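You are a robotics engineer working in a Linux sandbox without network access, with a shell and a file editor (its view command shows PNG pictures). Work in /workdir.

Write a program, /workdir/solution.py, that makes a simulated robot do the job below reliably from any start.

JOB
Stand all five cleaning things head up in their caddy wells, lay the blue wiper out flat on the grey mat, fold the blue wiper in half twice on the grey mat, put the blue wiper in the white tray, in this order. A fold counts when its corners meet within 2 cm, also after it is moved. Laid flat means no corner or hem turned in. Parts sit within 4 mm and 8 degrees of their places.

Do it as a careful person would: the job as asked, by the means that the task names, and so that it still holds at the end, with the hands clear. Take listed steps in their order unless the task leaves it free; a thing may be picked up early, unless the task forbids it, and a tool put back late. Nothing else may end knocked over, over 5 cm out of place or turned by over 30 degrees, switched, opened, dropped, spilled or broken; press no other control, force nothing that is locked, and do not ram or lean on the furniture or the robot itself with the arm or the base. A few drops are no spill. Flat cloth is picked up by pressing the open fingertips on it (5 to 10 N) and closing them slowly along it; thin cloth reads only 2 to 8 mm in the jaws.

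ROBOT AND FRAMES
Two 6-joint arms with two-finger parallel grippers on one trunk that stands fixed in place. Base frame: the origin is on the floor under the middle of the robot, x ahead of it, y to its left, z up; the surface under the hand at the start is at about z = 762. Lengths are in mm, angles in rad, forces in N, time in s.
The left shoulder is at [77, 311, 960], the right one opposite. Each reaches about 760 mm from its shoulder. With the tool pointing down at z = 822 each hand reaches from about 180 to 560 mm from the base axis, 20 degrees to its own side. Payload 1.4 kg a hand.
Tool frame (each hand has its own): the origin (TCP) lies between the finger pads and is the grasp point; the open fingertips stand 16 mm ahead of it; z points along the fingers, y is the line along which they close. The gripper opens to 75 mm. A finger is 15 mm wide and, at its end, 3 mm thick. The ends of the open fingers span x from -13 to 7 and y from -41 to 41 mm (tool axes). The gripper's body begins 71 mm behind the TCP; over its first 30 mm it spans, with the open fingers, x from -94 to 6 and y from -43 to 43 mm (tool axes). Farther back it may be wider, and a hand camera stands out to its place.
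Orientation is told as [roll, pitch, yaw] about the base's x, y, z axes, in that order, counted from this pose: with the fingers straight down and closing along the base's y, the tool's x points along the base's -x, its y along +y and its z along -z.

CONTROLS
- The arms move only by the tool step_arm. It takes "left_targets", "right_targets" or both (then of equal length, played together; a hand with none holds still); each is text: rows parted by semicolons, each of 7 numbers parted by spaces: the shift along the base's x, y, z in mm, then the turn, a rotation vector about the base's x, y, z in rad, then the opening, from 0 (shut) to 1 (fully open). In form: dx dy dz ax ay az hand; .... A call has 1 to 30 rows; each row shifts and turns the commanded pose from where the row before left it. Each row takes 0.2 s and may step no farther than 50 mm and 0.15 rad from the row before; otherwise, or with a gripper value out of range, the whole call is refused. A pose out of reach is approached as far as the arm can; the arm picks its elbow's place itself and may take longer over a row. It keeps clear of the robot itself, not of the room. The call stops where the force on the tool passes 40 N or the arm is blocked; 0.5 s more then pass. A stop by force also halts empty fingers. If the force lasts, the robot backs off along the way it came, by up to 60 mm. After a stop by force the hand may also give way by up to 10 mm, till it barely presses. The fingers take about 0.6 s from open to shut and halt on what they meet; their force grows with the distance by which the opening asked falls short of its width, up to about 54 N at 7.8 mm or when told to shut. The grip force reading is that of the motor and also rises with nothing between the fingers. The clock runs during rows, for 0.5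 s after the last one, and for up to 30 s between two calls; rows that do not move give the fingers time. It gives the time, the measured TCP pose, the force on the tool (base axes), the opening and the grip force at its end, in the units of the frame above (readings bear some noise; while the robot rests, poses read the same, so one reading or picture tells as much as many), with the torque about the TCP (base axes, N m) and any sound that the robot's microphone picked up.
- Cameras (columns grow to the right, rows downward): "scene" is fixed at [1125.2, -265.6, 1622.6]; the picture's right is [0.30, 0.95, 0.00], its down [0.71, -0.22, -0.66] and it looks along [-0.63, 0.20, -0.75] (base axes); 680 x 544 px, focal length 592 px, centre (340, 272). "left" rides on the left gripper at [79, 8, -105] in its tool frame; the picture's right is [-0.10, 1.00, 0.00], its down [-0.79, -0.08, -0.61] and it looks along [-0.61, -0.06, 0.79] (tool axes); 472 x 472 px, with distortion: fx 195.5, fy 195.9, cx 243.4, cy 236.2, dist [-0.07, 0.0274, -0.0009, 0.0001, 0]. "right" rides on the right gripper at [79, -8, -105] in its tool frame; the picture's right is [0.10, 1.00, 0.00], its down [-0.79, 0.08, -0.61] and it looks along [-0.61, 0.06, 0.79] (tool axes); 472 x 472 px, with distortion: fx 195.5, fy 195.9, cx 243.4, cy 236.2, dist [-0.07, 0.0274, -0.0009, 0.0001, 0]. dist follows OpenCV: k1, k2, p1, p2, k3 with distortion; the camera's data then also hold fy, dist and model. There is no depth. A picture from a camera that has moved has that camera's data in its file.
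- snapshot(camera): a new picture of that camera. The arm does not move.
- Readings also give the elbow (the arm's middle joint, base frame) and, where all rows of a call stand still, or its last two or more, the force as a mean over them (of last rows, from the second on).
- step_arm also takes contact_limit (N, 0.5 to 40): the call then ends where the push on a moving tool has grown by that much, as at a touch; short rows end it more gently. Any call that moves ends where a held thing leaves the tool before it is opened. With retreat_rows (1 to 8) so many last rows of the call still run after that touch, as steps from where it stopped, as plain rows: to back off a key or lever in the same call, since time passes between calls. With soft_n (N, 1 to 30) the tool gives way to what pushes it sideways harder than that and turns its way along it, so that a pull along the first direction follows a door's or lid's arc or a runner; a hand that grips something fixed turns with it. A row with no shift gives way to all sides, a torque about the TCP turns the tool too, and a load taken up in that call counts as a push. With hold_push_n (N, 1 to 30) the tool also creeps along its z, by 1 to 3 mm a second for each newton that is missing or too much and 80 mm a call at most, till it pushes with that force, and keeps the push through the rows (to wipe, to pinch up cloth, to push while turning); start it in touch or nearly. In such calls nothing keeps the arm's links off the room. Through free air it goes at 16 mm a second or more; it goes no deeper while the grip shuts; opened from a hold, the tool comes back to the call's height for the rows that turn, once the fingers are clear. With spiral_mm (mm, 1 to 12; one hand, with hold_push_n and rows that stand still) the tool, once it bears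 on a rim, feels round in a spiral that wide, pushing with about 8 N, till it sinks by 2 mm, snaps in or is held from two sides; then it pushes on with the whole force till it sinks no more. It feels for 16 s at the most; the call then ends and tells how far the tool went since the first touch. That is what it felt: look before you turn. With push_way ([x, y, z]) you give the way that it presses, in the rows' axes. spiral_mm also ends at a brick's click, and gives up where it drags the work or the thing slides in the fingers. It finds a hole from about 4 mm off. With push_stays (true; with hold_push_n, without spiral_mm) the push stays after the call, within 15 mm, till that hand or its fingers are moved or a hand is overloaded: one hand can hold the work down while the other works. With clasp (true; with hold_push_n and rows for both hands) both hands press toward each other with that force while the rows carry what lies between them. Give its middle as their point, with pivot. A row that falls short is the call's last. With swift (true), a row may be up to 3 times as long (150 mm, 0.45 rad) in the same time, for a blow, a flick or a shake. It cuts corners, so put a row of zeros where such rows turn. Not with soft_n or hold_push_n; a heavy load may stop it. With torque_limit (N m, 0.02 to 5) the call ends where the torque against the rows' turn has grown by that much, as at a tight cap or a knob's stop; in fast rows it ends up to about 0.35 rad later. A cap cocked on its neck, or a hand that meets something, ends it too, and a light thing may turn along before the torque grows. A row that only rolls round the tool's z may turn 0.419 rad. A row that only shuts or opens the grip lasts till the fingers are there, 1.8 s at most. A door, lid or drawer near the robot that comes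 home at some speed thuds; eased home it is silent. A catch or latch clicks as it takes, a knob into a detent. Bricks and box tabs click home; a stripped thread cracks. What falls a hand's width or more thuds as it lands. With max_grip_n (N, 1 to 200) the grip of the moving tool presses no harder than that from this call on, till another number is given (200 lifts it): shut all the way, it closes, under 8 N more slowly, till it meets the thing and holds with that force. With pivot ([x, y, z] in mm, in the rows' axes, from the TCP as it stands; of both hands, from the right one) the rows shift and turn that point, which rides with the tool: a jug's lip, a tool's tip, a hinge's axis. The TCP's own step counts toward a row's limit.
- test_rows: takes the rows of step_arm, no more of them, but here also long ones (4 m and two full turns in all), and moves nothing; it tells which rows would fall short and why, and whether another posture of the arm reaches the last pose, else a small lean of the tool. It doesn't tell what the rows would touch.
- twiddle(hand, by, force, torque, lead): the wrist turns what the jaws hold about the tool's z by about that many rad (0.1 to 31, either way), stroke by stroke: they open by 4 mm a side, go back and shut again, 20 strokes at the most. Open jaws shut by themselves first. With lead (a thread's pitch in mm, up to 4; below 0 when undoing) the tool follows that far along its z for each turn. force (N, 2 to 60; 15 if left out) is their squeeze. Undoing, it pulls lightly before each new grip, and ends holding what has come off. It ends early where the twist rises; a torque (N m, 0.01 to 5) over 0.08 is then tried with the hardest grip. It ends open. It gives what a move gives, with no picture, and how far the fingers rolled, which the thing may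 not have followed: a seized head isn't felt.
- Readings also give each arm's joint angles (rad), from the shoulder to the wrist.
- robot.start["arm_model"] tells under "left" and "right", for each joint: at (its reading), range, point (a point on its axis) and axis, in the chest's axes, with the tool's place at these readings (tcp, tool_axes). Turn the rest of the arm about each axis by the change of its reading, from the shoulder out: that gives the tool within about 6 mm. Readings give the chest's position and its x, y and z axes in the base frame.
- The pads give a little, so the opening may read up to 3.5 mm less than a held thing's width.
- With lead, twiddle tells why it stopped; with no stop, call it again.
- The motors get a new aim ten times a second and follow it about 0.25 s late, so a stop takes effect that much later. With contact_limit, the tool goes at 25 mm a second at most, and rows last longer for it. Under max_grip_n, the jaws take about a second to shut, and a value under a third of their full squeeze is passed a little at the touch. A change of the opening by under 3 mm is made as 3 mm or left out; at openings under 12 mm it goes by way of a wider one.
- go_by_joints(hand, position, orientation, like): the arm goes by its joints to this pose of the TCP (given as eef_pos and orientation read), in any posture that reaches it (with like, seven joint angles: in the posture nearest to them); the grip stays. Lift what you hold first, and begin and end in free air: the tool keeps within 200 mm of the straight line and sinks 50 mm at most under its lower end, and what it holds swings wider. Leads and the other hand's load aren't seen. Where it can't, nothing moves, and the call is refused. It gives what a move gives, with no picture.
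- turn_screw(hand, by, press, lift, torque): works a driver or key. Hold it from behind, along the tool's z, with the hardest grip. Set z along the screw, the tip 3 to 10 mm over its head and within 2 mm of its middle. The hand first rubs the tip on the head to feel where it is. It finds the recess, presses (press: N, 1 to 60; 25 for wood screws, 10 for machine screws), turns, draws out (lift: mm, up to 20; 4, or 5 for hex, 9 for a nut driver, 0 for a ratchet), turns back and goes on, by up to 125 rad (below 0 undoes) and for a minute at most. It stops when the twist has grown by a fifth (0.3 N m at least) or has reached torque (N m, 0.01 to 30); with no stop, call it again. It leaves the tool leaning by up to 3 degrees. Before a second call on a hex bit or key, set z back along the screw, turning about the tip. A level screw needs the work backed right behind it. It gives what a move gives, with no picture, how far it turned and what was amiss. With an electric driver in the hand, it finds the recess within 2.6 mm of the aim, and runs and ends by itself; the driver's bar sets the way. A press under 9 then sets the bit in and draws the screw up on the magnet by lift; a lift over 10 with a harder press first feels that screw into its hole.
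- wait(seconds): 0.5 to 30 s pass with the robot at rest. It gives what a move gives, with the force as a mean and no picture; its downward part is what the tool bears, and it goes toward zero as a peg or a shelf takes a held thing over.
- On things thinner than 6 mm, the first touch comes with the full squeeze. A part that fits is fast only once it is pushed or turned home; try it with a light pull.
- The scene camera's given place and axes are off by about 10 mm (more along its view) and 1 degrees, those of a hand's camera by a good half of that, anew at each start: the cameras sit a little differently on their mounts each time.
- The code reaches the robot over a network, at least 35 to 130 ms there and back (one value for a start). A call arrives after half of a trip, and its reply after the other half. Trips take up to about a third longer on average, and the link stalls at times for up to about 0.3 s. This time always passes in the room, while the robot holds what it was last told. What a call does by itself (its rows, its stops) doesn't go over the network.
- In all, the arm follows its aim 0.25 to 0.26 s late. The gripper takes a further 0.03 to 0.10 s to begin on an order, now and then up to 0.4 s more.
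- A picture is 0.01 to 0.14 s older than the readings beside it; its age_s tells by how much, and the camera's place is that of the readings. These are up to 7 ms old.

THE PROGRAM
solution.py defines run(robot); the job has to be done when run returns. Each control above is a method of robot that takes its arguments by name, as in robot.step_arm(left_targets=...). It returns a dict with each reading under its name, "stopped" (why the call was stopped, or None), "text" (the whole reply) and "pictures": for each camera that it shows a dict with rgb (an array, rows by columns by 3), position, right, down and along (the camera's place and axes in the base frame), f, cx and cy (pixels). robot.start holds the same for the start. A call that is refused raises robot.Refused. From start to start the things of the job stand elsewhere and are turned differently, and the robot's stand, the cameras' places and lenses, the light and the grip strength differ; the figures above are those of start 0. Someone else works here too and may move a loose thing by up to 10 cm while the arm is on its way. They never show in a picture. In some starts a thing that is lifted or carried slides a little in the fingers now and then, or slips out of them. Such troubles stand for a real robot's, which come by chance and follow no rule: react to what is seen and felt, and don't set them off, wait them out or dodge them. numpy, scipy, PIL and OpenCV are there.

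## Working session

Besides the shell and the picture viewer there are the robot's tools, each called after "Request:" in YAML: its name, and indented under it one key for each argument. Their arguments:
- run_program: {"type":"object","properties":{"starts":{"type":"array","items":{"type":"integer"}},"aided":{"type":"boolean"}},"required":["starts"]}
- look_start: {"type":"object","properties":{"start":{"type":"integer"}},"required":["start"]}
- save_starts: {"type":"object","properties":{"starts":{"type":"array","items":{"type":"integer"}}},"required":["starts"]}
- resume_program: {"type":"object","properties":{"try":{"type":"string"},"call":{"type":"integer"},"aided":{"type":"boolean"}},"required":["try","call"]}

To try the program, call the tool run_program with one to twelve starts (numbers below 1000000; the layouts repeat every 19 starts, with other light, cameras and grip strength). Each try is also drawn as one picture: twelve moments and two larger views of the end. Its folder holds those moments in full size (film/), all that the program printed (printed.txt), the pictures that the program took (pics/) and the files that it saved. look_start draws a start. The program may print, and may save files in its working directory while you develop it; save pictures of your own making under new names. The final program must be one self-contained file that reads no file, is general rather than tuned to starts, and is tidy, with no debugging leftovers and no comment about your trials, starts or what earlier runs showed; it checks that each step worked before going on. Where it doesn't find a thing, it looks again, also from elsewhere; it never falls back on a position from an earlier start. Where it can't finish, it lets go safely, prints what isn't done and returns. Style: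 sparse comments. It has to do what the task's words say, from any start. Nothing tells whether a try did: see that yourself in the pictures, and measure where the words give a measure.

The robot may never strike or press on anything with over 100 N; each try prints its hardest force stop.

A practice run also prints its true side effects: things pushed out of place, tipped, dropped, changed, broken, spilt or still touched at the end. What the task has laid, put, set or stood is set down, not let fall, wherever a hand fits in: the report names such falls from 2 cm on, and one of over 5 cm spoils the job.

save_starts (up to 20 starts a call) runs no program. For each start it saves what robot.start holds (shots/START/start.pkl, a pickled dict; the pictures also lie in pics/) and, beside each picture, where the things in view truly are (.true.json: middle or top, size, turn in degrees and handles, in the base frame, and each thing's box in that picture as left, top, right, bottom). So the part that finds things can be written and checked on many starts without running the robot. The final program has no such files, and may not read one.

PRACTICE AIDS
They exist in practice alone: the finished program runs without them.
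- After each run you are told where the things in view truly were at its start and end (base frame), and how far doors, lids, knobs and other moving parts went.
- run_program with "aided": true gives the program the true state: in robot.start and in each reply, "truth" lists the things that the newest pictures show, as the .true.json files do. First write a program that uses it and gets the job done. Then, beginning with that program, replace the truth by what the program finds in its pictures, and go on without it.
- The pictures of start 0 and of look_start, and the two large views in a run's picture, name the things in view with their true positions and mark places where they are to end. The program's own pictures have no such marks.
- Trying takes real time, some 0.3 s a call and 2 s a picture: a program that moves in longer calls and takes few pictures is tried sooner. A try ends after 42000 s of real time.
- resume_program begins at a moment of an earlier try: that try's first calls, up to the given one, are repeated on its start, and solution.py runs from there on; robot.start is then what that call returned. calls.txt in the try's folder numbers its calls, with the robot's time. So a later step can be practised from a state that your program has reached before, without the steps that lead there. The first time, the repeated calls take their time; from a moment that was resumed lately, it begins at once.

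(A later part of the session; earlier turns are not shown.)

```bash
cd /workdir && ls
```

```text
an1.py
an2.py
an3.py
an4.py
an5.py
an6.py
an7.py
an8.py
b.sh
build.py
cal.pkl
cams.py
close.pkl
corners.pkl
cv.py
dev.py
e1.py
ed.py
exp_a.py
exp_c.py
exp_d.py
exp_e.py
exp_h.py
exp_i.py
exp_j.py
exp_k.py
exp_lib.py
exp_m.py
exp_p.py
exp_r.py
exp_s.py
exp_t.py
exp_u.py
exp_w.py
exp_x.py
exp_y.py
fake.py
k1.py
k2.py
k3.py
k4.py
k5.py
l.sh
lay_all.py
lg.sh
lg2.sh
lt.py
lv.sh
m.sh
mont.py
oc.py
old
ov.py
parts.txt
pics
pv.py
runs
sa.py
sc.py
sd.py
sf.py
sh.py
shots
show.py
sight.pkl
solution.py
sp.py
sp.sh
sq.py
src
st.py
start0
sv.py
sv2.py
sv3.py
t_1.py
t_2.py
t_3.py
t_4.py
t_b.py
t_c.py
t_c2.py
t_d.py
t_e.py
t_f.py
t_k.py
t_l.py
t_m.py
t_p.py
t_q.py
t_r.py
t_s.py
t_u.py
tf.sh
tv.py
uv.py
v
v.py
```

```bash
cd /workdir && cat src/cloth.py
```

```text
SIDE = 294.0
# The fingertips close along `out`; with a share of 1 only the finger on that side travels.
Pinch = namedtuple("Pinch", "point out width share force tilt", defaults=(0.0, 8.5, 0.0))


def upright(yaw):
    return tool_pose((0, 0, 0), yaw)


def yaw_of(T):
    return bearing(level(T[:3, 1])) - np.pi / 2


class Wiper:
    """Handles the blue wiper and lays it out flat."""

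    def __init__(self, rig):
        self.rig, self.left, self.right = rig, rig.left, rig.right
        self.mat = rig.mat.pose[:3, 3]
        self.sideways = dict.fromkeys((self.right, self.left), -np.pi / 2)
        self.sheet, self.holds, self.doubled, self.layered, self.way = None, {}, False, False, 0
        self.random, self.doubt = np.random.default_rng(0), 0

    def survey(self, z=MAT_TOP):
        self.rig.park()
        STATE["tag"] = "survey"  #DBG
        return self.glance(z)

    def glance(self, z):
        self.sheet = Sheet(self.rig.look("scene"), [body for name, body in self.rig.solids.items() if name != "tray"], z)
        report(self)  #DBG
        return self.sheet

    def stances(self, arm, pinch, facing, spare=8):
        """Ways for this hand to make the pinch, best first: cost and the poses above, at and after it."""
        found = []
        yaws = bearing(pinch.out) + vec(-1, 1) * np.pi / 2
        for yaw in yaws if facing is None else yaws[np.cos(yaws - facing) > 0]:
            for lean in (0, 0.1, -0.1, 0.2, -0.2, 0.3, -0.3, 0.4, -0.4, 0.5, 0.6, 0.7):
                T = at_tip(pinch.point, rot(pinch.tilt * np.cross(Z, pinch.out)) @ tool_pose((0, 0, 0), yaw, lean, yaw)[:3, :3])
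                poses = np.array([shifted(T, 65 * Z), T, shifted(T, -pinch.out * pinch.share * pinch.width / 2)])
                if (arm.reaches(poses, spare / 100).all() and arm.reaches(arm.pushing(T, -pinch.force * Z), (spare - 8) / 300)
                        and room(arm.balls(poses, pinch.width), self.rig.solids.values()).min() > spare):
                    found.append((abs(lean) + 0.1 * abs(arm.joints_for(T)[5]), poses))
        return sorted(found, key=lambda stance: stance[0])

    def choose(self, pinches, yaws=None, spare=8):
        options = [[(cost, arm, poses) for cost, poses in self.stances(arm, pinch, (yaws or {}).get(arm), spare)] for arm, pinch in pinches.items()]
        holding = [arm.balls([arm.aim]) for arm in self.holds if arm not in pinches]
        for choice in sorted(itertools.product(*options), key=lambda choice: sum(option[0] for option in choice)):
            balls = [arm.balls(poses, 45) for _, arm, poses in choice] + holding
            if len(balls) == 1 or apart(*balls).min() > 2 * spare:
                return {arm: poses for _, arm, poses in choice}
        return None

    def approach(self, aim, arms, yaws):
        """Brings the hands over the places that aim(sheet) names, and corrects these by a look from there."""
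        rig, wanted = self.rig, lambda: {arm: pinch for arm, pinch in aim(self.sheet).items() if arm in arms}
        for arm in rig.arms.values():
            if arm not in arms and arm not in self.holds:
                rig.park(arm)
        pinches = wanted()
        poses = self.choose(pinches, yaws) or self.choose(pinches, yaws, 3)
        for _ in range(3):
            if not poses:
                raise Trouble("the hands can't get at the blue wiper")
            for arm, pinch in pinches.items():
                rig.travel(arm, poses[arm][0], pinch.width / 75)
            STATE["tag"] = "hover"  #DBG
            for arm, pinch in pinches.items():
                self.sheet.refine(rig.learn(arm), pinch.point)
            planned, pinches = pinches, wanted()
            log("refined", [pinches[arm].point - planned[arm].point for arm in pinches])  #DBG
            yaws = {arm: yaw_of(poses[arm][1]) for arm in poses}
            poses = self.choose(pinches, yaws) or self.choose(pinches, yaws, 3)
            if poses and all(norm(pinches[arm].point - planned[arm].point) < 25 for arm in pinches):
                return pinches, poses
        raise Trouble("the blue wiper isn't where it was seen")

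    def bedded(self, pinch, attempt):
        """The pinch, tilted so that both fingers bear where the mat's edge runs between them, and varied with each attempt."""
        inner, outer = (int(self.on_mat([pinch.point + way * pinch.width / 2 * pinch.out])) for way in (-1, 1))
        tilt = (inner - outer) * (0.035 + 0.03 * attempt) or (0, 0.04, -0.04)[attempt]
        return pinch._replace(width=max(pinch.width, 34 + 8 * attempt), force=pinch.force + attempt, tilt=tilt)

    def take(self, aim, yaws=None):
        arms = list(aim(self.sheet))
        for attempt in range(3):
            self.pinch(*self.approach(lambda sheet: {arm: self.bedded(pinch, attempt) for arm, pinch in aim(sheet).items()}, arms, yaws))
            arms = [arm for arm in arms if arm.gap < 0.5]
            if not arms:
                return
            for arm in arms:
                log("NOTE MISSED", arm.side, attempt, self.holds[arm][0].tilt)  #DBG
                del self.holds[arm]
        raise Trouble("the fingers don't get hold of the blue wiper")

    def lower(self, goals, height=12):
        """Comes down to just over the poses; gives how far each hand has to aim aside to get there."""
        above = {arm: shifted(goal, height * Z) for arm, goal in goals.items()}
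        self.rig.move(above, 20)
        self.rig.settle(above, 2.0, 2)
        return {arm: level(tip_of(arm.aim) - tip_of(above[arm])) for arm in goals}

    def pinch(self, pinches, poses):
        """Presses the fingertips on the cloth and closes them along it, so that it rises between them."""
        rig, lags = self.rig, self.lower({arm: poses[arm][1] for arm in poses})
        # Rows without any shift would wait for the fingers.
        pushes = {arm: [shifted(arm.pushing(T, -pinch.force * Z), lags[arm] - k % 2 * 0.2 * Z)
                        for k, T in enumerate([poses[arm][1], *between(*poses[arm][1:], 7)])] for arm, pinch in pinches.items()}
        rig.move({arm: [shifted(poses[arm][1], lags[arm]), pushes[arm][0]] for arm in poses}, 8)
        STATE["tag"] = "pressed"; [log("pressed", arm.side, arm.tip - pinches[arm].point, arm.force) for arm in poses]  #DBG
        for rows in (7, 4, 2):
            closing = {arm: np.linspace(arm.opening, 0, rows + 1)[1:] for arm in poses}
            if rig.play({arm: path[-rows:] for arm, path in pushes.items()}, closing):
                break
        self.holds.update({arm: (pinches[arm], poses[arm][2]) for arm in poses})
        rig.grip({arm: 0.0 for arm in poses}, 3 if any(arm.opening for arm in poses) else 1)
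        rig.move({arm: shifted(poses[arm][2], 25 * Z) for arm in poses}, 12)
        STATE["tag"] = "lifted"; [(self.rig.look(arm.side), log("lifted", arm.side, "GAP", arm.gap)) for arm in poses]  #DBG

    def check_holds(self):
        if any(arm.gap < 0.5 for arm in self.holds):
            raise Trouble("the fingers don't hold the blue wiper")

    def route(self, goals, speed=20, square=False, starts=None):
        return {arm: leaned(arm, path, square) for arm, path in self.rig.plan(goals, speed, starts).items()}

    def carry(self, goals, speed=20, square=False):
        paths = self.route(goals, speed, square)
        if not self.rig.allows(paths, -4):
            raise Trouble("there is no room to carry the blue wiper")
        for _ in range(3):
            finished = self.rig.play(paths)
            self.check_holds()
            if finished:
                return
            if max(norm(arm.force) for arm in paths) > 25:
                break
            done = sum(np.linalg.norm(tip_of(path) - arm.tip, axis=1) for arm, path in paths.items()).argmin()
            paths = {arm: path[done:] for arm, path in paths.items()}
        raise Trouble("the arms were stopped with the blue wiper")

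    def first_allowed(self, options, square=False, margin=10):
        """The first of these lists of poses that the arms can follow."""
        for goals in options:
            if self.rig.allows(self.route(goals, 45, square, {arm: poses[0] for arm, poses in goals.items()}), margin):
                return goals
        raise Trouble("there is no room to lay the blue wiper down")

    def unpinch(self):
        """Opens the fingers along the surface, which draws the pleat between them flat again."""
        rig, paths, openings = self.rig, {}, {}
        for arm in self.holds:
            pinch, taken = self.holds[arm]
            out = unit(level(arm.aim[:3, :3] @ taken[:3, :3].T @ pinch.out))
            down = shifted(arm.aim, (pinch.point[2] - tip_of(arm.aim)[2]) * Z)
            paths[arm] = [down] + [arm.pushing(shifted(down, out * pinch.share * pinch.width * k / 16), -4 * Z) for k in (0, 0, *range(9))]
            openings[arm] = np.r_[0, 0, 0, np.linspace(0, pinch.width / 75, 9)]
        if not rig.play(paths, openings) and max(arm.gap for arm in paths) < 15:
            rig.play(paths, openings)
        STATE["tag"] = "opened"; [rig.look(arm.side) for arm in paths]  #DBG
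        self.withdraw(*paths)

    def withdraw(self, *arms):
        openings = {arm: np.maximum(arm.opening, (0, 0, 0.3, 0.6)) for arm in arms}
        self.rig.play({arm: leaned(arm, between(arm.aim, shifted(arm.aim, 60 * Z), 4)) for arm in arms}, openings)
        for arm in arms:
            del self.holds[arm]

    def let_go(self):
        """Leaves the wiper to one hand, which lays it down over the mat."""
        rig, arms = self.rig, sorted(self.holds, key=lambda arm: (arm.gap > 0.5, -arm.sign))
        for arm in arms:
            if arm is arms[-1] and arm.gap > 0.5 and arm.tip[2] > MAT_TOP + 40:
                spots = (vec(0, -30, max(arm.tip[2] - MAT_TOP, 200)), vec(-20, 60, 60), vec(-30, 130, 12))
                with suppress(Trouble):
                    rig.play(self.route({arm: [at_tip(self.place() + spot * vec(1, arm.sign, 1), upright(0)) for spot in spots]}, 25))
            rig.grip({arm: 0.5}, 3)
            del self.holds[arm]
            with suppress(Trouble):
                rig.play(self.route({arm: shifted(arm.aim, vec(0, 30 * arm.sign, 50))}, 15))
            with suppress(Trouble):
                rig.park(arm)

    def tighten(self, expected, square=False):
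        """Moves the hands apart until the cloth between them is taut; gives their distance."""
        for _ in range(14):
            way = unit(level(self.left.tip - self.right.tip))
            self.carry({arm: shifted(arm.aim, way * arm.sign * 8) for arm in self.holds}, square=square)
            span = norm(self.left.tip - self.right.tip)
            if norm(tip_of(self.left.aim) - tip_of(self.right.aim)) - span > (14 if span > expected else 26):
                break
        log("span %.0f" % span, self.left.force, self.right.force)  #DBG
        return span

    def along_edge(self, sheet, corner, turn):
        """A pinch on the edge, a little way counter-clockwise from a corner; a narrow, light one takes the top layer alone."""
        along = unit(sheet.ring[(corner.index + 45) % len(sheet.ring)] - corner.point)
        inward = np.cross(Z, along)
        point = sheet.edge_point(corner.point + 75 * along, -inward) + (16 + 18 * abs(turn)) * inward
        return Pinch(point, rot(turn * Z) @ -along, *((34, 0.0, 6.5) if self.layered else (54,)))

    def top(self, arm):
        return vec(440, -150 if arm is self.right else min(120, self.place()[1] + 80), MAT_TOP + 480)

    def anywhere(self, arm):
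        """A pinch on the part of the wiper that is nearest to this arm."""
        spots = sorted(0.6 * self.sheet.ring[::15] + 0.4 * self.sheet.middle, key=lambda spot: norm(spot - arm.chain.base))
        for spot in spots:
            pinch = Pinch(spot, np.cross(Z, unit(level(spot - arm.chain.base))), 40, 0.0, 7)
            if self.choose({arm: pinch}):
                return {arm: pinch}
        raise Trouble(f"the {arm.side} hand can't get at the blue wiper")

    def hang_up(self):
        """Lifts the wiper high with the right hand, by its edge, so that no corner is crushed."""
        arm, side, top = self.right, Y + self.layered * X, self.top(self.right)
        tips = sorted(self.sheet.corners, key=lambda corner: 25 * corner.angle - corner.point @ side + self.random.normal(0, self.doubt))
        # The broad sides of the fingers face away from the heap, or they would clamp its folds.
        facing = lambda pinch: {arm: bearing(np.cross(Z, pinch.out))}

        def handy(sheet, point, leeway):
            pinch = lambda turn: self.along_edge(sheet, sheet.corner_near(point), turn)
            able = lambda turn: all(self.choose({arm: pinch(turn + more)}, facing(pinch(turn))) for more in {-leeway, leeway})
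            return next(map(pinch, filter(able, (0, -0.2, 0.2, -0.4, 0.4, -0.6, -0.8))), None)

        tip, first = next(((tip, pinch) for tip in tips if (pinch := handy(self.sheet, tip.point, 0.12))), (None, None))
        judge(self, "drag", tip.point if tip else self.sheet.middle)  #DBG
        if tip:
            self.take(lambda sheet: {arm: handy(sheet, tip.point, 0) or first}, facing(first))
        else:
            nearest = self.anywhere(arm)
            self.take(lambda sheet: nearest)
        halfway = at_tip((arm.tip + top) / 2 + 80 * Z, upright(wrap(yaw_of(arm.aim)) / 2))
        self.carry({arm: [shifted(arm.aim, 100 * Z), halfway, at_tip(top, upright(-0.5))]}, 30)

    def hanging(self, view, centre):
        """The hanging wiper's picture, cast on an upright plane through this point; and that plane's level axis."""
        across = unit(np.cross(centre - view.eye, Z))
        heights, runs = np.arange(MAT_TOP + 40, self.top(self.right)[2] - 40, 2.0), np.arange(-130, 131, 2.0)
        grid = level(centre) + heights[:, None, None] * Z + runs[:, None] * across
        labels, count = ndimage.label(view.evidence(grid, "wiper")[0] > 0.5)
        if not count:
            raise Trouble("the hanging wiper isn't in sight")
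        return grid[labels == 1 + np.bincount(labels.ravel())[1:].argmax()], across

    def lowest(self, views, guess):
        """Where the views' rays through the wiper's lowest point meet."""
        rays = []
        for view in views:
            points = self.hanging(view, guess)[0]
            rays.append(unit(points[points[:, 2] < points[:, 2].min() + 5].mean(0) - view.eye))
        asides = [np.eye(3) - np.outer(ray, ray) for ray in rays]
        return np.linalg.solve(sum(asides) + 0.003 * np.eye(3), sum(aside @ view.eye for aside, view in zip(asides, views)) + 0.003 * guess)

    def section(self, views, point, ways):
        """The middle, the length and the heading of the wiper's level section near this point."""
        axes, ends = [], []
        for view in views:
            points, across = self.hanging(view, point)
            runs = (points[np.abs(points[:, 2] - point[2]) < 4] - point) @ across
            if not len(runs):
                raise Trouble("the hanging wiper isn't in sight")
< truncated lines 265-324 >
...aws, square, aside=(0, 0)):
        """Hangs the wiper taut between the hands and draws it down on the mat, going ahead (1) or back (-1)."""
        def poses(spots, span):
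            splays = [np.interp(spot[2] - MAT_TOP, (40, 250), (0, 0.25)) for spot in spots]
            return {arm: [at_tip(spot + arm.sign * span / 2 * Y, rot(-arm.sign * splay * X) @ upright(yaws[arm])[:3, :3])
                          for spot, splay in zip(spots, splays)] for arm in yaws}

        span, middle = norm(self.left.tip - self.right.tip), vec(400, self.mat[1] - 15, MAT_TOP)
        rises = (poses([middle + vec(dx, 0, z), middle + 320 * Z], span) for z in (200, 120) for dx in (0, 50, -50))
        rise = self.first_allowed(({arm: [arm.aim, shifted(arm.aim, 50 * Z), *path] for arm, path in rise.items()} for rise in rises), square, 0)
        self.carry(rise, 25, square)
        span = self.tighten(SIDE - 82, square)
        STATE["tag"] = "hang"; self.rig.look("scene")  #DBG
        shifts = ((0, 0), (15, 0), (-15, 0), (0, -15), (30, 0), (-30, 0), (-15, -25), (15, -25), (0, -50))
        steps = lambda drag: ((SIDE + drag, SIDE + 2), (SIDE + drag - 70, SIDE - 26), (drag - 10, 45), (drag - 45, 20), (0, 6))
        lays = self.first_allowed((poses([self.place(dx, dy) + vec(*aside, 0) + vec(way * (SIDE / 2 - 10 - back), 0, z) for back, z in steps(drag)], span)
                                   for drag in (100, 80, 60) for dx, dy in shifts), square, 5)
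        self.carry(lays, 20, square)
        STATE["tag"] = "down"; self.rig.look("scene")  #DBG

    def place(self, dx=0, dy=0):
        """Where on the mat the wiper is to lie: within easy reach, and away from the caddy."""
        caddy = self.rig.solids["caddy"]
        crowded = caddy.gap(self.mat + np.outer(np.linspace(-150, 150, 7), X) + vec(0, SIDE / 2, 10)).min() < 110
        return self.mat + vec(np.clip(430 - self.mat[0], -15, 15) + dx, (-28 if crowded else np.clip(-self.mat[1], -12, 12)) + dy, 0)

    def pair(self, first, second):
        """Pinches at two points that close along the line between them."""
        right, left = sorted((first, second), key=lambda point: point[1])
        share = np.clip((norm(left - right) - 165) / 45, 0, 1)
        return {self.right: Pinch(right, unit(right - left), 45, share), self.left: Pinch(left, unit(left - right), 45, share)}

    def at_hem(self, sheet, first, second):
        """Pinches on the edge between two corners, which follow each other counter-clockwise."""
        first, second = (sheet.corner_near(point).point for point in (first, second))
        along = unit(second - first)
        edges = [sheet.edge_point(point, np.cross(along, Z)) for point in (first + 31 * along, second - 31 * along)]
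        return self.pair(*(edge + 11 * np.cross(Z, along) for edge in edges))

    def hems(self):
        """Pairs of corners that may be the ends of a clean hem, the likeliest first."""
        sheet, found = self.sheet, []
        for a, b in itertools.permutations(sheet.corners, 2):
            along, edge = b.point - a.point, sheet.stretch(a.index, b.index)
            bulge = np.cross(edge - a.point, unit(along))[:, 2]
            if 230 < norm(along) < SIDE + 30 and len(edge) * sheet.CELL < 1.5 * norm(along) and abs(unit(along)[1]) > 0.4:
                cost = (abs(norm(along) - SIDE) / 40 + np.abs(np.r_[bulge[:30], bulge[-30:]]).max() / 15 + np.ptp(bulge) / 70
                        + sum(max(0, abs(corner.angle - 1.55) - 0.15) for corner in (a, b)) * 2 + 0.1 * (along[1] < 0) + 0.7 * (along[1] * self.way > 0))
                if self.doubled:
                    # The crease lies nearest, and a true corner has trailed farthest.
                    cost += (sheet.ring[:, 0].max() - max(a.point[0], b.point[0])) / 40 + 0.8 * (along[0] > 30) + 3 * (along[1] < 0)
                found.append((cost, a.point, b.point))
        return sorted(found, key=lambda hem: hem[0])

    def on_mat(self, points=None, margin=0):
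        return (np.abs(apply(inv(self.rig.mat.pose), self.sheet.ring if points is None else points)[:, :2]) < MAT_HALF - margin).all()

    def nearer_first(self, point):
        return sorted(self.rig.arms.values(), key=lambda arm: -arm.sign * point[1])

    def examine(self, corners):
        """Improves the outline round these corners by a close look at each."""
        rig = self.rig
        for corner in sorted(corners, key=lambda corner: -corner[0]):
            arm = self.nearer_first(corner)[0]
            far = corner[0] > self.sheet.middle[0]
            goals = (leaned(arm, at_tip(corner + vec(-20 if far else 75, 0, z), upright(0)))[0] for z in (60, 100, 140))
            goal = next((goal for goal in goals if room(arm.balls([goal], 75), rig.solids.values()).min() > 12), None)
            if goal is not None:
                if apart(arm.balls([goal], 75), rig.other(arm).balls([rig.other(arm).aim])).min() < 60:
                    rig.park(rig.other(arm))
                rig.travel(arm, goal, 1.0)
                STATE["tag"] = "examine"  #DBG
                self.sheet.refine(rig.learn(arm), corner, 130)

    def stance(self, pinch, arms):
        return next(((arm, stances[0][1]) for arm in arms if (stances := self.stances(arm, pinch, None))), (None, None))

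    def iron(self, corner, out, reach):
        """Pins the cloth with one finger, sweeps a turned-up corner outward with the other and presses it down."""
        rig, width, tilt = self.rig, min(75, reach - 6), 0.15
        pinch = Pinch(corner - (reach - width / 2 - 9) * out, out, width, 1 + 18 / width, 4, -tilt)
        arm, poses = self.stance(pinch, self.nearer_first(corner))
        if not arm:
            return
        _, end, begin = poses
        rig.park(rig.other(arm))
        rig.travel(arm, leaned(arm, shifted(begin, 65 * Z))[0], 0.0)
        STATE["tag"] = "hover"; rig.look(arm.side)  #DBG
        lag = self.lower({arm: begin}, 25)[arm]
        swept = shifted(end, width / 2 * tilt * Z)
        flat = at_tip(tip_of(end), rot((tilt + 0.03) * np.cross(Z, out)) @ end[:3, :3])
        pushes = [arm.pushing(T, -pinch.force * Z) for T in [begin, begin, *between(begin, swept, 8), *between(swept, flat, 3), flat, flat]]
        path = np.array([shifted(T, lag) for T in [*between(shifted(begin, 25 * Z), begin, 3), *pushes]])
        rig.play({arm: leaned(arm, path, True, 0.02)}, {arm: np.r_[[0] * 4, np.linspace(0, 1, 9), [1] * 5] * width / 75})
        STATE["tag"] = "opened"; rig.look(arm.side); log("ironed", arm.tip - tip_of(flat), arm.force)  #DBG
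        rig.play(self.route({arm: shifted(arm.aim, 65 * Z)}, 15))

    def flaws(self):
        """How far the spread wiper is from flat in size and along its hems; how blunt each corner is, and which are turned in."""
        sheet = self.sheet
        corners = lambda: (sheet.misfit(SIDE, SIDE)[2], [sheet.corner_near(corner).angle for corner in sheet.quad()])
        from_afar = corners()
        self.examine(sheet.quad())
        blunt, angles = np.stack([from_afar, corners()], 1)
        size, stray, _ = sheet.misfit(SIDE, SIDE)
        log("NOTE flaws", round(size), round(stray), *blunt.round(), angles.sum(0), "true", miss_of(self))  #DBG
        return size, stray, blunt, (angles.sum(0) > 4.1) & (blunt.min(0) > 7) | (blunt.min(0) > 13)

    def across(self, sheet, share):
        """Pinches on the left and right hems, this share of the way from the near corners to the far ones."""
        corners, pinches = sheet.quad(), {}
        for arm, near, far in ((self.right, *corners[:2]), (self.left, *corners[:1:-1])):
            along = unit(far - near)
            out = arm.sign * np.cross(Z, along)
            point = sheet.edge_point(near + share * (far - near), out) - (16 - 4 * arm.sign) * out
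            pinches[arm] = Pinch(point, heading(max(bearing(along), bearing(point - arm.chain.base) - 0.45)), 42)
        return pinches

    def abreast(self, yaws, spots, span, lean=0.3):
        """Poses with the hands to the left and right of these spots, tilted ahead as they near the level z = 0."""
        tilts = [np.interp(spot[2], (30, 120), (0.7, 0)) for spot in spots]
        leans = {self.right: 0.3, self.left: lean} if yaws is self.sideways else dict.fromkeys(yaws, 0)
        return {arm: [at_tip(spot + arm.sign * span / 2 * Y, rot(-tilt * Y) @ tool_pose((0, 0, 0), yaw, leans[arm], -arm.sign * np.pi / 2)[:3, :3])
                      for spot, tilt in zip(spots, tilts)] for arm, yaw in yaws.items()}

    def lay_doubled(self, yaws, drop, ends=None):
        """Draws the hanging wiper taut and lays it down toward the robot, doubled along the line between the hands."""
        def lay(lean, drag, end):
            steps = ((drop + drag, drop + 7), (drop + drag - 80, drop - 21), (drag - 35, 40), (drag - 70, 20), (0, 8))
            spots = np.array([vec(back, 0, z) for back, z in steps])
            if slanting:
                # A corner hangs beyond each hand: the left one is trailed out sideways, the right one is kept off the mat.
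                spots += [(0, 20, 0), (0, 20, 0), (0, 20, 25), (0, -5, 15), (0, -40, 3)]
            paths = self.abreast(yaws, spots, span, lean)
            paths[self.right] = [shifted(T, slanting * z * Z) for T, z in zip(paths[self.right], (0, 0, 25, 40, 52))]
            return {arm: end @ [*path, shifted(path[-1], vec(0, 45 * arm.sign, 7))] for arm, path in paths.items()}

        slanting, span = yaws is not self.sideways, self.tighten(SIDE - 34) + 5
        STATE["tag"] = "hang"; self.rig.look("scene")  #DBG
        if ends is None:
            x, y = max(self.mat[0] - 170, 315), min(self.place()[1], self.mat[1] - np.clip(self.mat[1] / 2, -12, 42))
            ends = [pose((x + dx, y + dy, MAT_TOP)) for dx in (0, 15, 30, 50) for dy in (0, 15, -10, 30, -30, 55, -55)]
        paths = self.first_allowed((lay(lean, drag, end) for drag in (110, 95, 80, 60) for end in ends for lean in (0.3, 0.05)), False, 4)
        self.carry({arm: path[:-1] for arm, path in paths.items()}, 18)
        STATE["tag"] = "down"; self.rig.look("scene")  #DBG

    def slip_off(self, *arms):
        """Draws the fingers sideways off the crease."""
        left = unit(level(self.left.tip - self.right.tip))
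        paths = self.route({arm: [arm.aim, shifted(arm.aim, 45 * arm.sign * left + 7 * Z)] for arm in arms}, 8)
        self.rig.play(paths, {arm: max(0.2, arm.opening) for arm in arms})
        self.withdraw(*arms)
        self.doubled, self.way = not self.holds, 0

    def lift_ridge(self, share):
        self.take(lambda sheet: self.across(sheet, share), self.sideways)
        x, y, _ = (self.left.tip + self.right.tip) / 2
        middle = vec(x, min(y, 45), MAT_TOP + share * SIDE + 10)
        self.carry(self.abreast(self.sideways, [middle], norm(self.left.tip - self.right.tip)))

    def lay_slanting(self):
        """Doubles the wiper along a line beside its diagonal, which leaves one whole hem bare."""
        left, right = self.left, self.right
        yaws, span = {right: -1.2, left: -np.pi / 2}, lambda: norm(left.tip - right.tip)
        self.hang_up()
        self.offer(right)
        # Each catch near the lowest corner brings the hands nearer to opposite corners.
        for giver in (right, left) * 2:
            if giver is right and span() > 235:
                break
            self.hand_over(giver)
            self.offer(self.rig.other(giver))
        self.carry(self.abreast(yaws, [vec(440, self.mat[1] / 2 - 20, MAT_TOP + 290)], span() - 20))
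        self.lay_doubled(yaws, 243)
        self.rig.grip({right: 0.5}, 4)
        self.slip_off(right, left)

    def lay_square(self, limit):
        """Lays the wiper out by its best hem, if there is one that the hands can get at."""
        log("NOTE hems", [round(float(h[0]), 1) for h in self.hems()[:3]])  #DBG
        yaws = {self.right: 0.0, self.left: 0.0}
        for cost, first, second in self.hems():
            if cost < limit and self.choose(self.at_hem(self.sheet, first, second), yaws):
                judge(self, "hem", first, second)  #DBG
                self.take(lambda sheet: self.at_hem(sheet, first, second), yaws)
                self.doubled, self.way = False, np.sign(second[1] - first[1])
                self.lay(self.way, yaws, True)
                self.unpinch()
                return True
        return False

    def tidy(self):
        """Irons curled corners; tells whether the wiper then lies flat, and whether a corner stays turned in."""
        for last in (False, True):
            size, stray, blunt, turned = self.flaws()
            curled = turned | (blunt.max(0) >= 10) & (blunt.min(0) >= 5)
            if last or not curled.any() or size > 24:
                break
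            for corner, depth in zip(self.sheet.quad()[curled], blunt.max(0)[curled]):
                self.iron(corner, unit(corner - self.sheet.middle), np.clip(2 * depth + 15, 52, 81))
            self.survey()
        return size < 18 and stray < 9 and not turned.any() and self.on_mat(), turned.any()

    def turn_over(self):
        """Brings the underside up, so that what was tucked under can be ironed."""
        self.lift_ridge(0.69)
        self.lay_doubled(self.sideways, 0.69 * SIDE - 21)
        self.slip_off(self.right, self.left)
        self.survey()
        corners = self.sheet.quad()
        self.examine(corners[1:3])
        for k, blunt in zip((1, 2), self.sheet.misfit(SIDE, 0.69 * SIDE)[2][1:3]):
            log("NOTE turned", k, round(blunt))  #DBG
            if blunt > 9:
                out = unit(unit(corners[k] - corners[k - 1]) + unit(corners[k] - corners[k + 1]))
                self.iron(corners[k], out, np.clip(2 * blunt + 15, 52, 81))
        self.survey()
        self.lay_square(6)

    def spread(self):
        lays = self.doubt = 0
        for left in range(40, -1, -1):
            late()  #DBG
            try:
                sheet = self.survey()
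                checkpoint(self.rig, "spread", doubled=self.doubled, layered=self.layered, stage=0)  #DBG
                flat, turned = self.tidy() if max(sheet.misfit(SIDE, SIDE)[:2]) < 24 else (False, False)
                if flat:
                    return
                if not left:
                    break
                lays += 1
                if lays < 6 and turned and self.choose(self.across(self.sheet, 0.69), self.sideways):
                    self.turn_over()
                elif lays > 4 or sheet.area < (0.4 if self.doubled else 0.75) * SIDE ** 2 or not self.lay_square(2.6):
                    lays = 0
                    self.lay_slanting()
            except Trouble as trouble:  #DBG
                log("TROUBLE", trouble, why())  #DBG
                """  #DBG
            except Trouble:
                """  #DBG
                self.doubled &= not self.holds
                self.let_go()
            self.doubt = 40
        raise Trouble("the blue wiper could not be laid flat")
```

```bash
cd /workdir && sed -n 255,328p src/cloth.py
```

```text
        return np.linalg.solve(sum(asides) + 0.003 * np.eye(3), sum(aside @ view.eye for aside, view in zip(asides, views)) + 0.003 * guess)

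    def section(self, views, point, ways):
        """The middle, the length and the heading of the wiper's level section near this point."""
        axes, ends = [], []
        for view in views:
            points, across = self.hanging(view, point)
            runs = (points[np.abs(points[:, 2] - point[2]) < 4] - point) @ across
            if not len(runs):
                raise Trouble("the hanging wiper isn't in sight")
            axes.append(across[:2])
            ends.append((runs.min(), runs.max()))
        middle = np.linalg.lstsq(np.r_[axes, 0.2 * np.eye(2)], np.r_[np.mean(ends, 1), 0, 0], rcond=None)[0]
        widths = np.ptp(ends, axis=1)
        chords = [(length, way) for length in range(50, 101, 10) for way in ways]
        length, way = min(chords, key=lambda chord: norm(np.hypot(chord[0] * (axes @ heading(chord[1])[:2]), 22) - widths) + abs(chord[0] - 75) / 5)
        log("NOTE section", widths.round(), middle.round(), length, round(way, 1))  #DBG
        return point + vec(*middle, 0), length, way

    def catch(self, arm):
        """Takes the hanging wiper in the free hand, by its edge just above the lowest corner."""
        rig, views, top = self.rig, [], self.rig.other(arm).tip
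        facing = lambda point, way, back: at_tip(point - back * heading(way), tool_pose((0, 0, 0), way, 1.4, way)[:3, :3])
        tip, inward = top - 300 * Z, -arm.sign
        STATE["tag"] = "air"  #DBG
        for way in inward * vec(1.7, 0.5, 1.1):
            rig.travel(arm, facing(tip + 60 * Z, way, 125), 1.0)
            rig.wait(0.5)
            views.append(rig.look(arm.side))
            tip = self.lowest(views, tip)
            self.layered = top[2] - tip[2] < 175
            if self.layered:
                raise Trouble("the blue wiper hangs folded")
        rig.look("scene"); log("NOTE tip", (tip - top).round(), arm.side, (own_corners(rig) - tip).round().astype(int).tolist())  #DBG
        middle, length, way = self.section(views, tip + 48 * Z, inward * np.arange(-0.3, 2.75, 0.1))
        edge = middle - (length / 2 - 20) * heading(way)
        way = inward * np.clip(inward * way, 0.6, 1.7)
        rig.travel(arm, facing(edge, way, 70))
        rig.settle({arm: facing(edge, way, 70)}, 3, 1)
        rig.move({arm: shifted(arm.aim, 70 * heading(way))}, 14)
        rig.look(arm.side)  #DBG
        rig.grip({arm: 0.0}, 6)
        rig.look("scene"); log("NOTE caught", arm.gap, (own_corners(rig) - arm.tip).round().astype(int).tolist())  #DBG
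        if arm.gap > 0.5:
            self.holds[arm] = None
        return arm in self.holds

    def offer(self, holder):
        """Turns the hanging wiper until the other hand catches it."""
        arm = self.rig.other(holder)
        for spin in holder.sign * vec(0.5, -0.5, 1.3, -1.3) if self.holds[holder] else holder.sign * vec(1.0, 0.2, 1.6, -0.6):
            self.carry({holder: at_tip(self.top(holder), upright(spin))}, 30)
            if self.catch(arm):
                return
            self.rig.play(self.route({arm: shifted(arm.aim, -110 * arm.aim[:3, 2])}))
        raise Trouble(f"the {arm.side} hand doesn't catch the blue wiper")

    def hand_over(self, giver):
        """Leaves the wiper to the hand that has caught it, so that it swings down clear of that hand's fingers."""
        taker = self.rig.other(giver)
        way, half = -taker.sign * np.pi / 2, max(0.45 * norm(giver.tip - taker.tip), 65)
        middle = self.top(self.right) + vec(0, 30, -100)
        facing = lambda arm, yaw, lean: at_tip(middle + arm.sign * half * Y, tool_pose((0, 0, 0), yaw, lean, way)[:3, :3])
        self.carry({taker: facing(taker, way, 0.9), giver: facing(giver, way / 2, -0.4)}, 30)
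        self.rig.grip({giver: 0.6}, 3)
        del self.holds[giver]
        self.rig.play(self.route({giver: shifted(giver.aim, vec(0, 70 * giver.sign, 20))}))
        self.rig.park(giver)

    def lay(self, way, yaws, square, aside=(0, 0)):
        """Hangs the wiper taut between the hands and draws it down on the mat, going ahead (1) or back (-1)."""
        def poses(spots, span):
            splays = [np.interp(spot[2] - MAT_TOP, (40, 250), (0, 0.25)) for spot in spots]
            return {arm: [at_tip(spot + arm.sign * span / 2 * Y, rot(-arm.sign * splay * X) @ upright(yaws[arm])[:3, :3])
```

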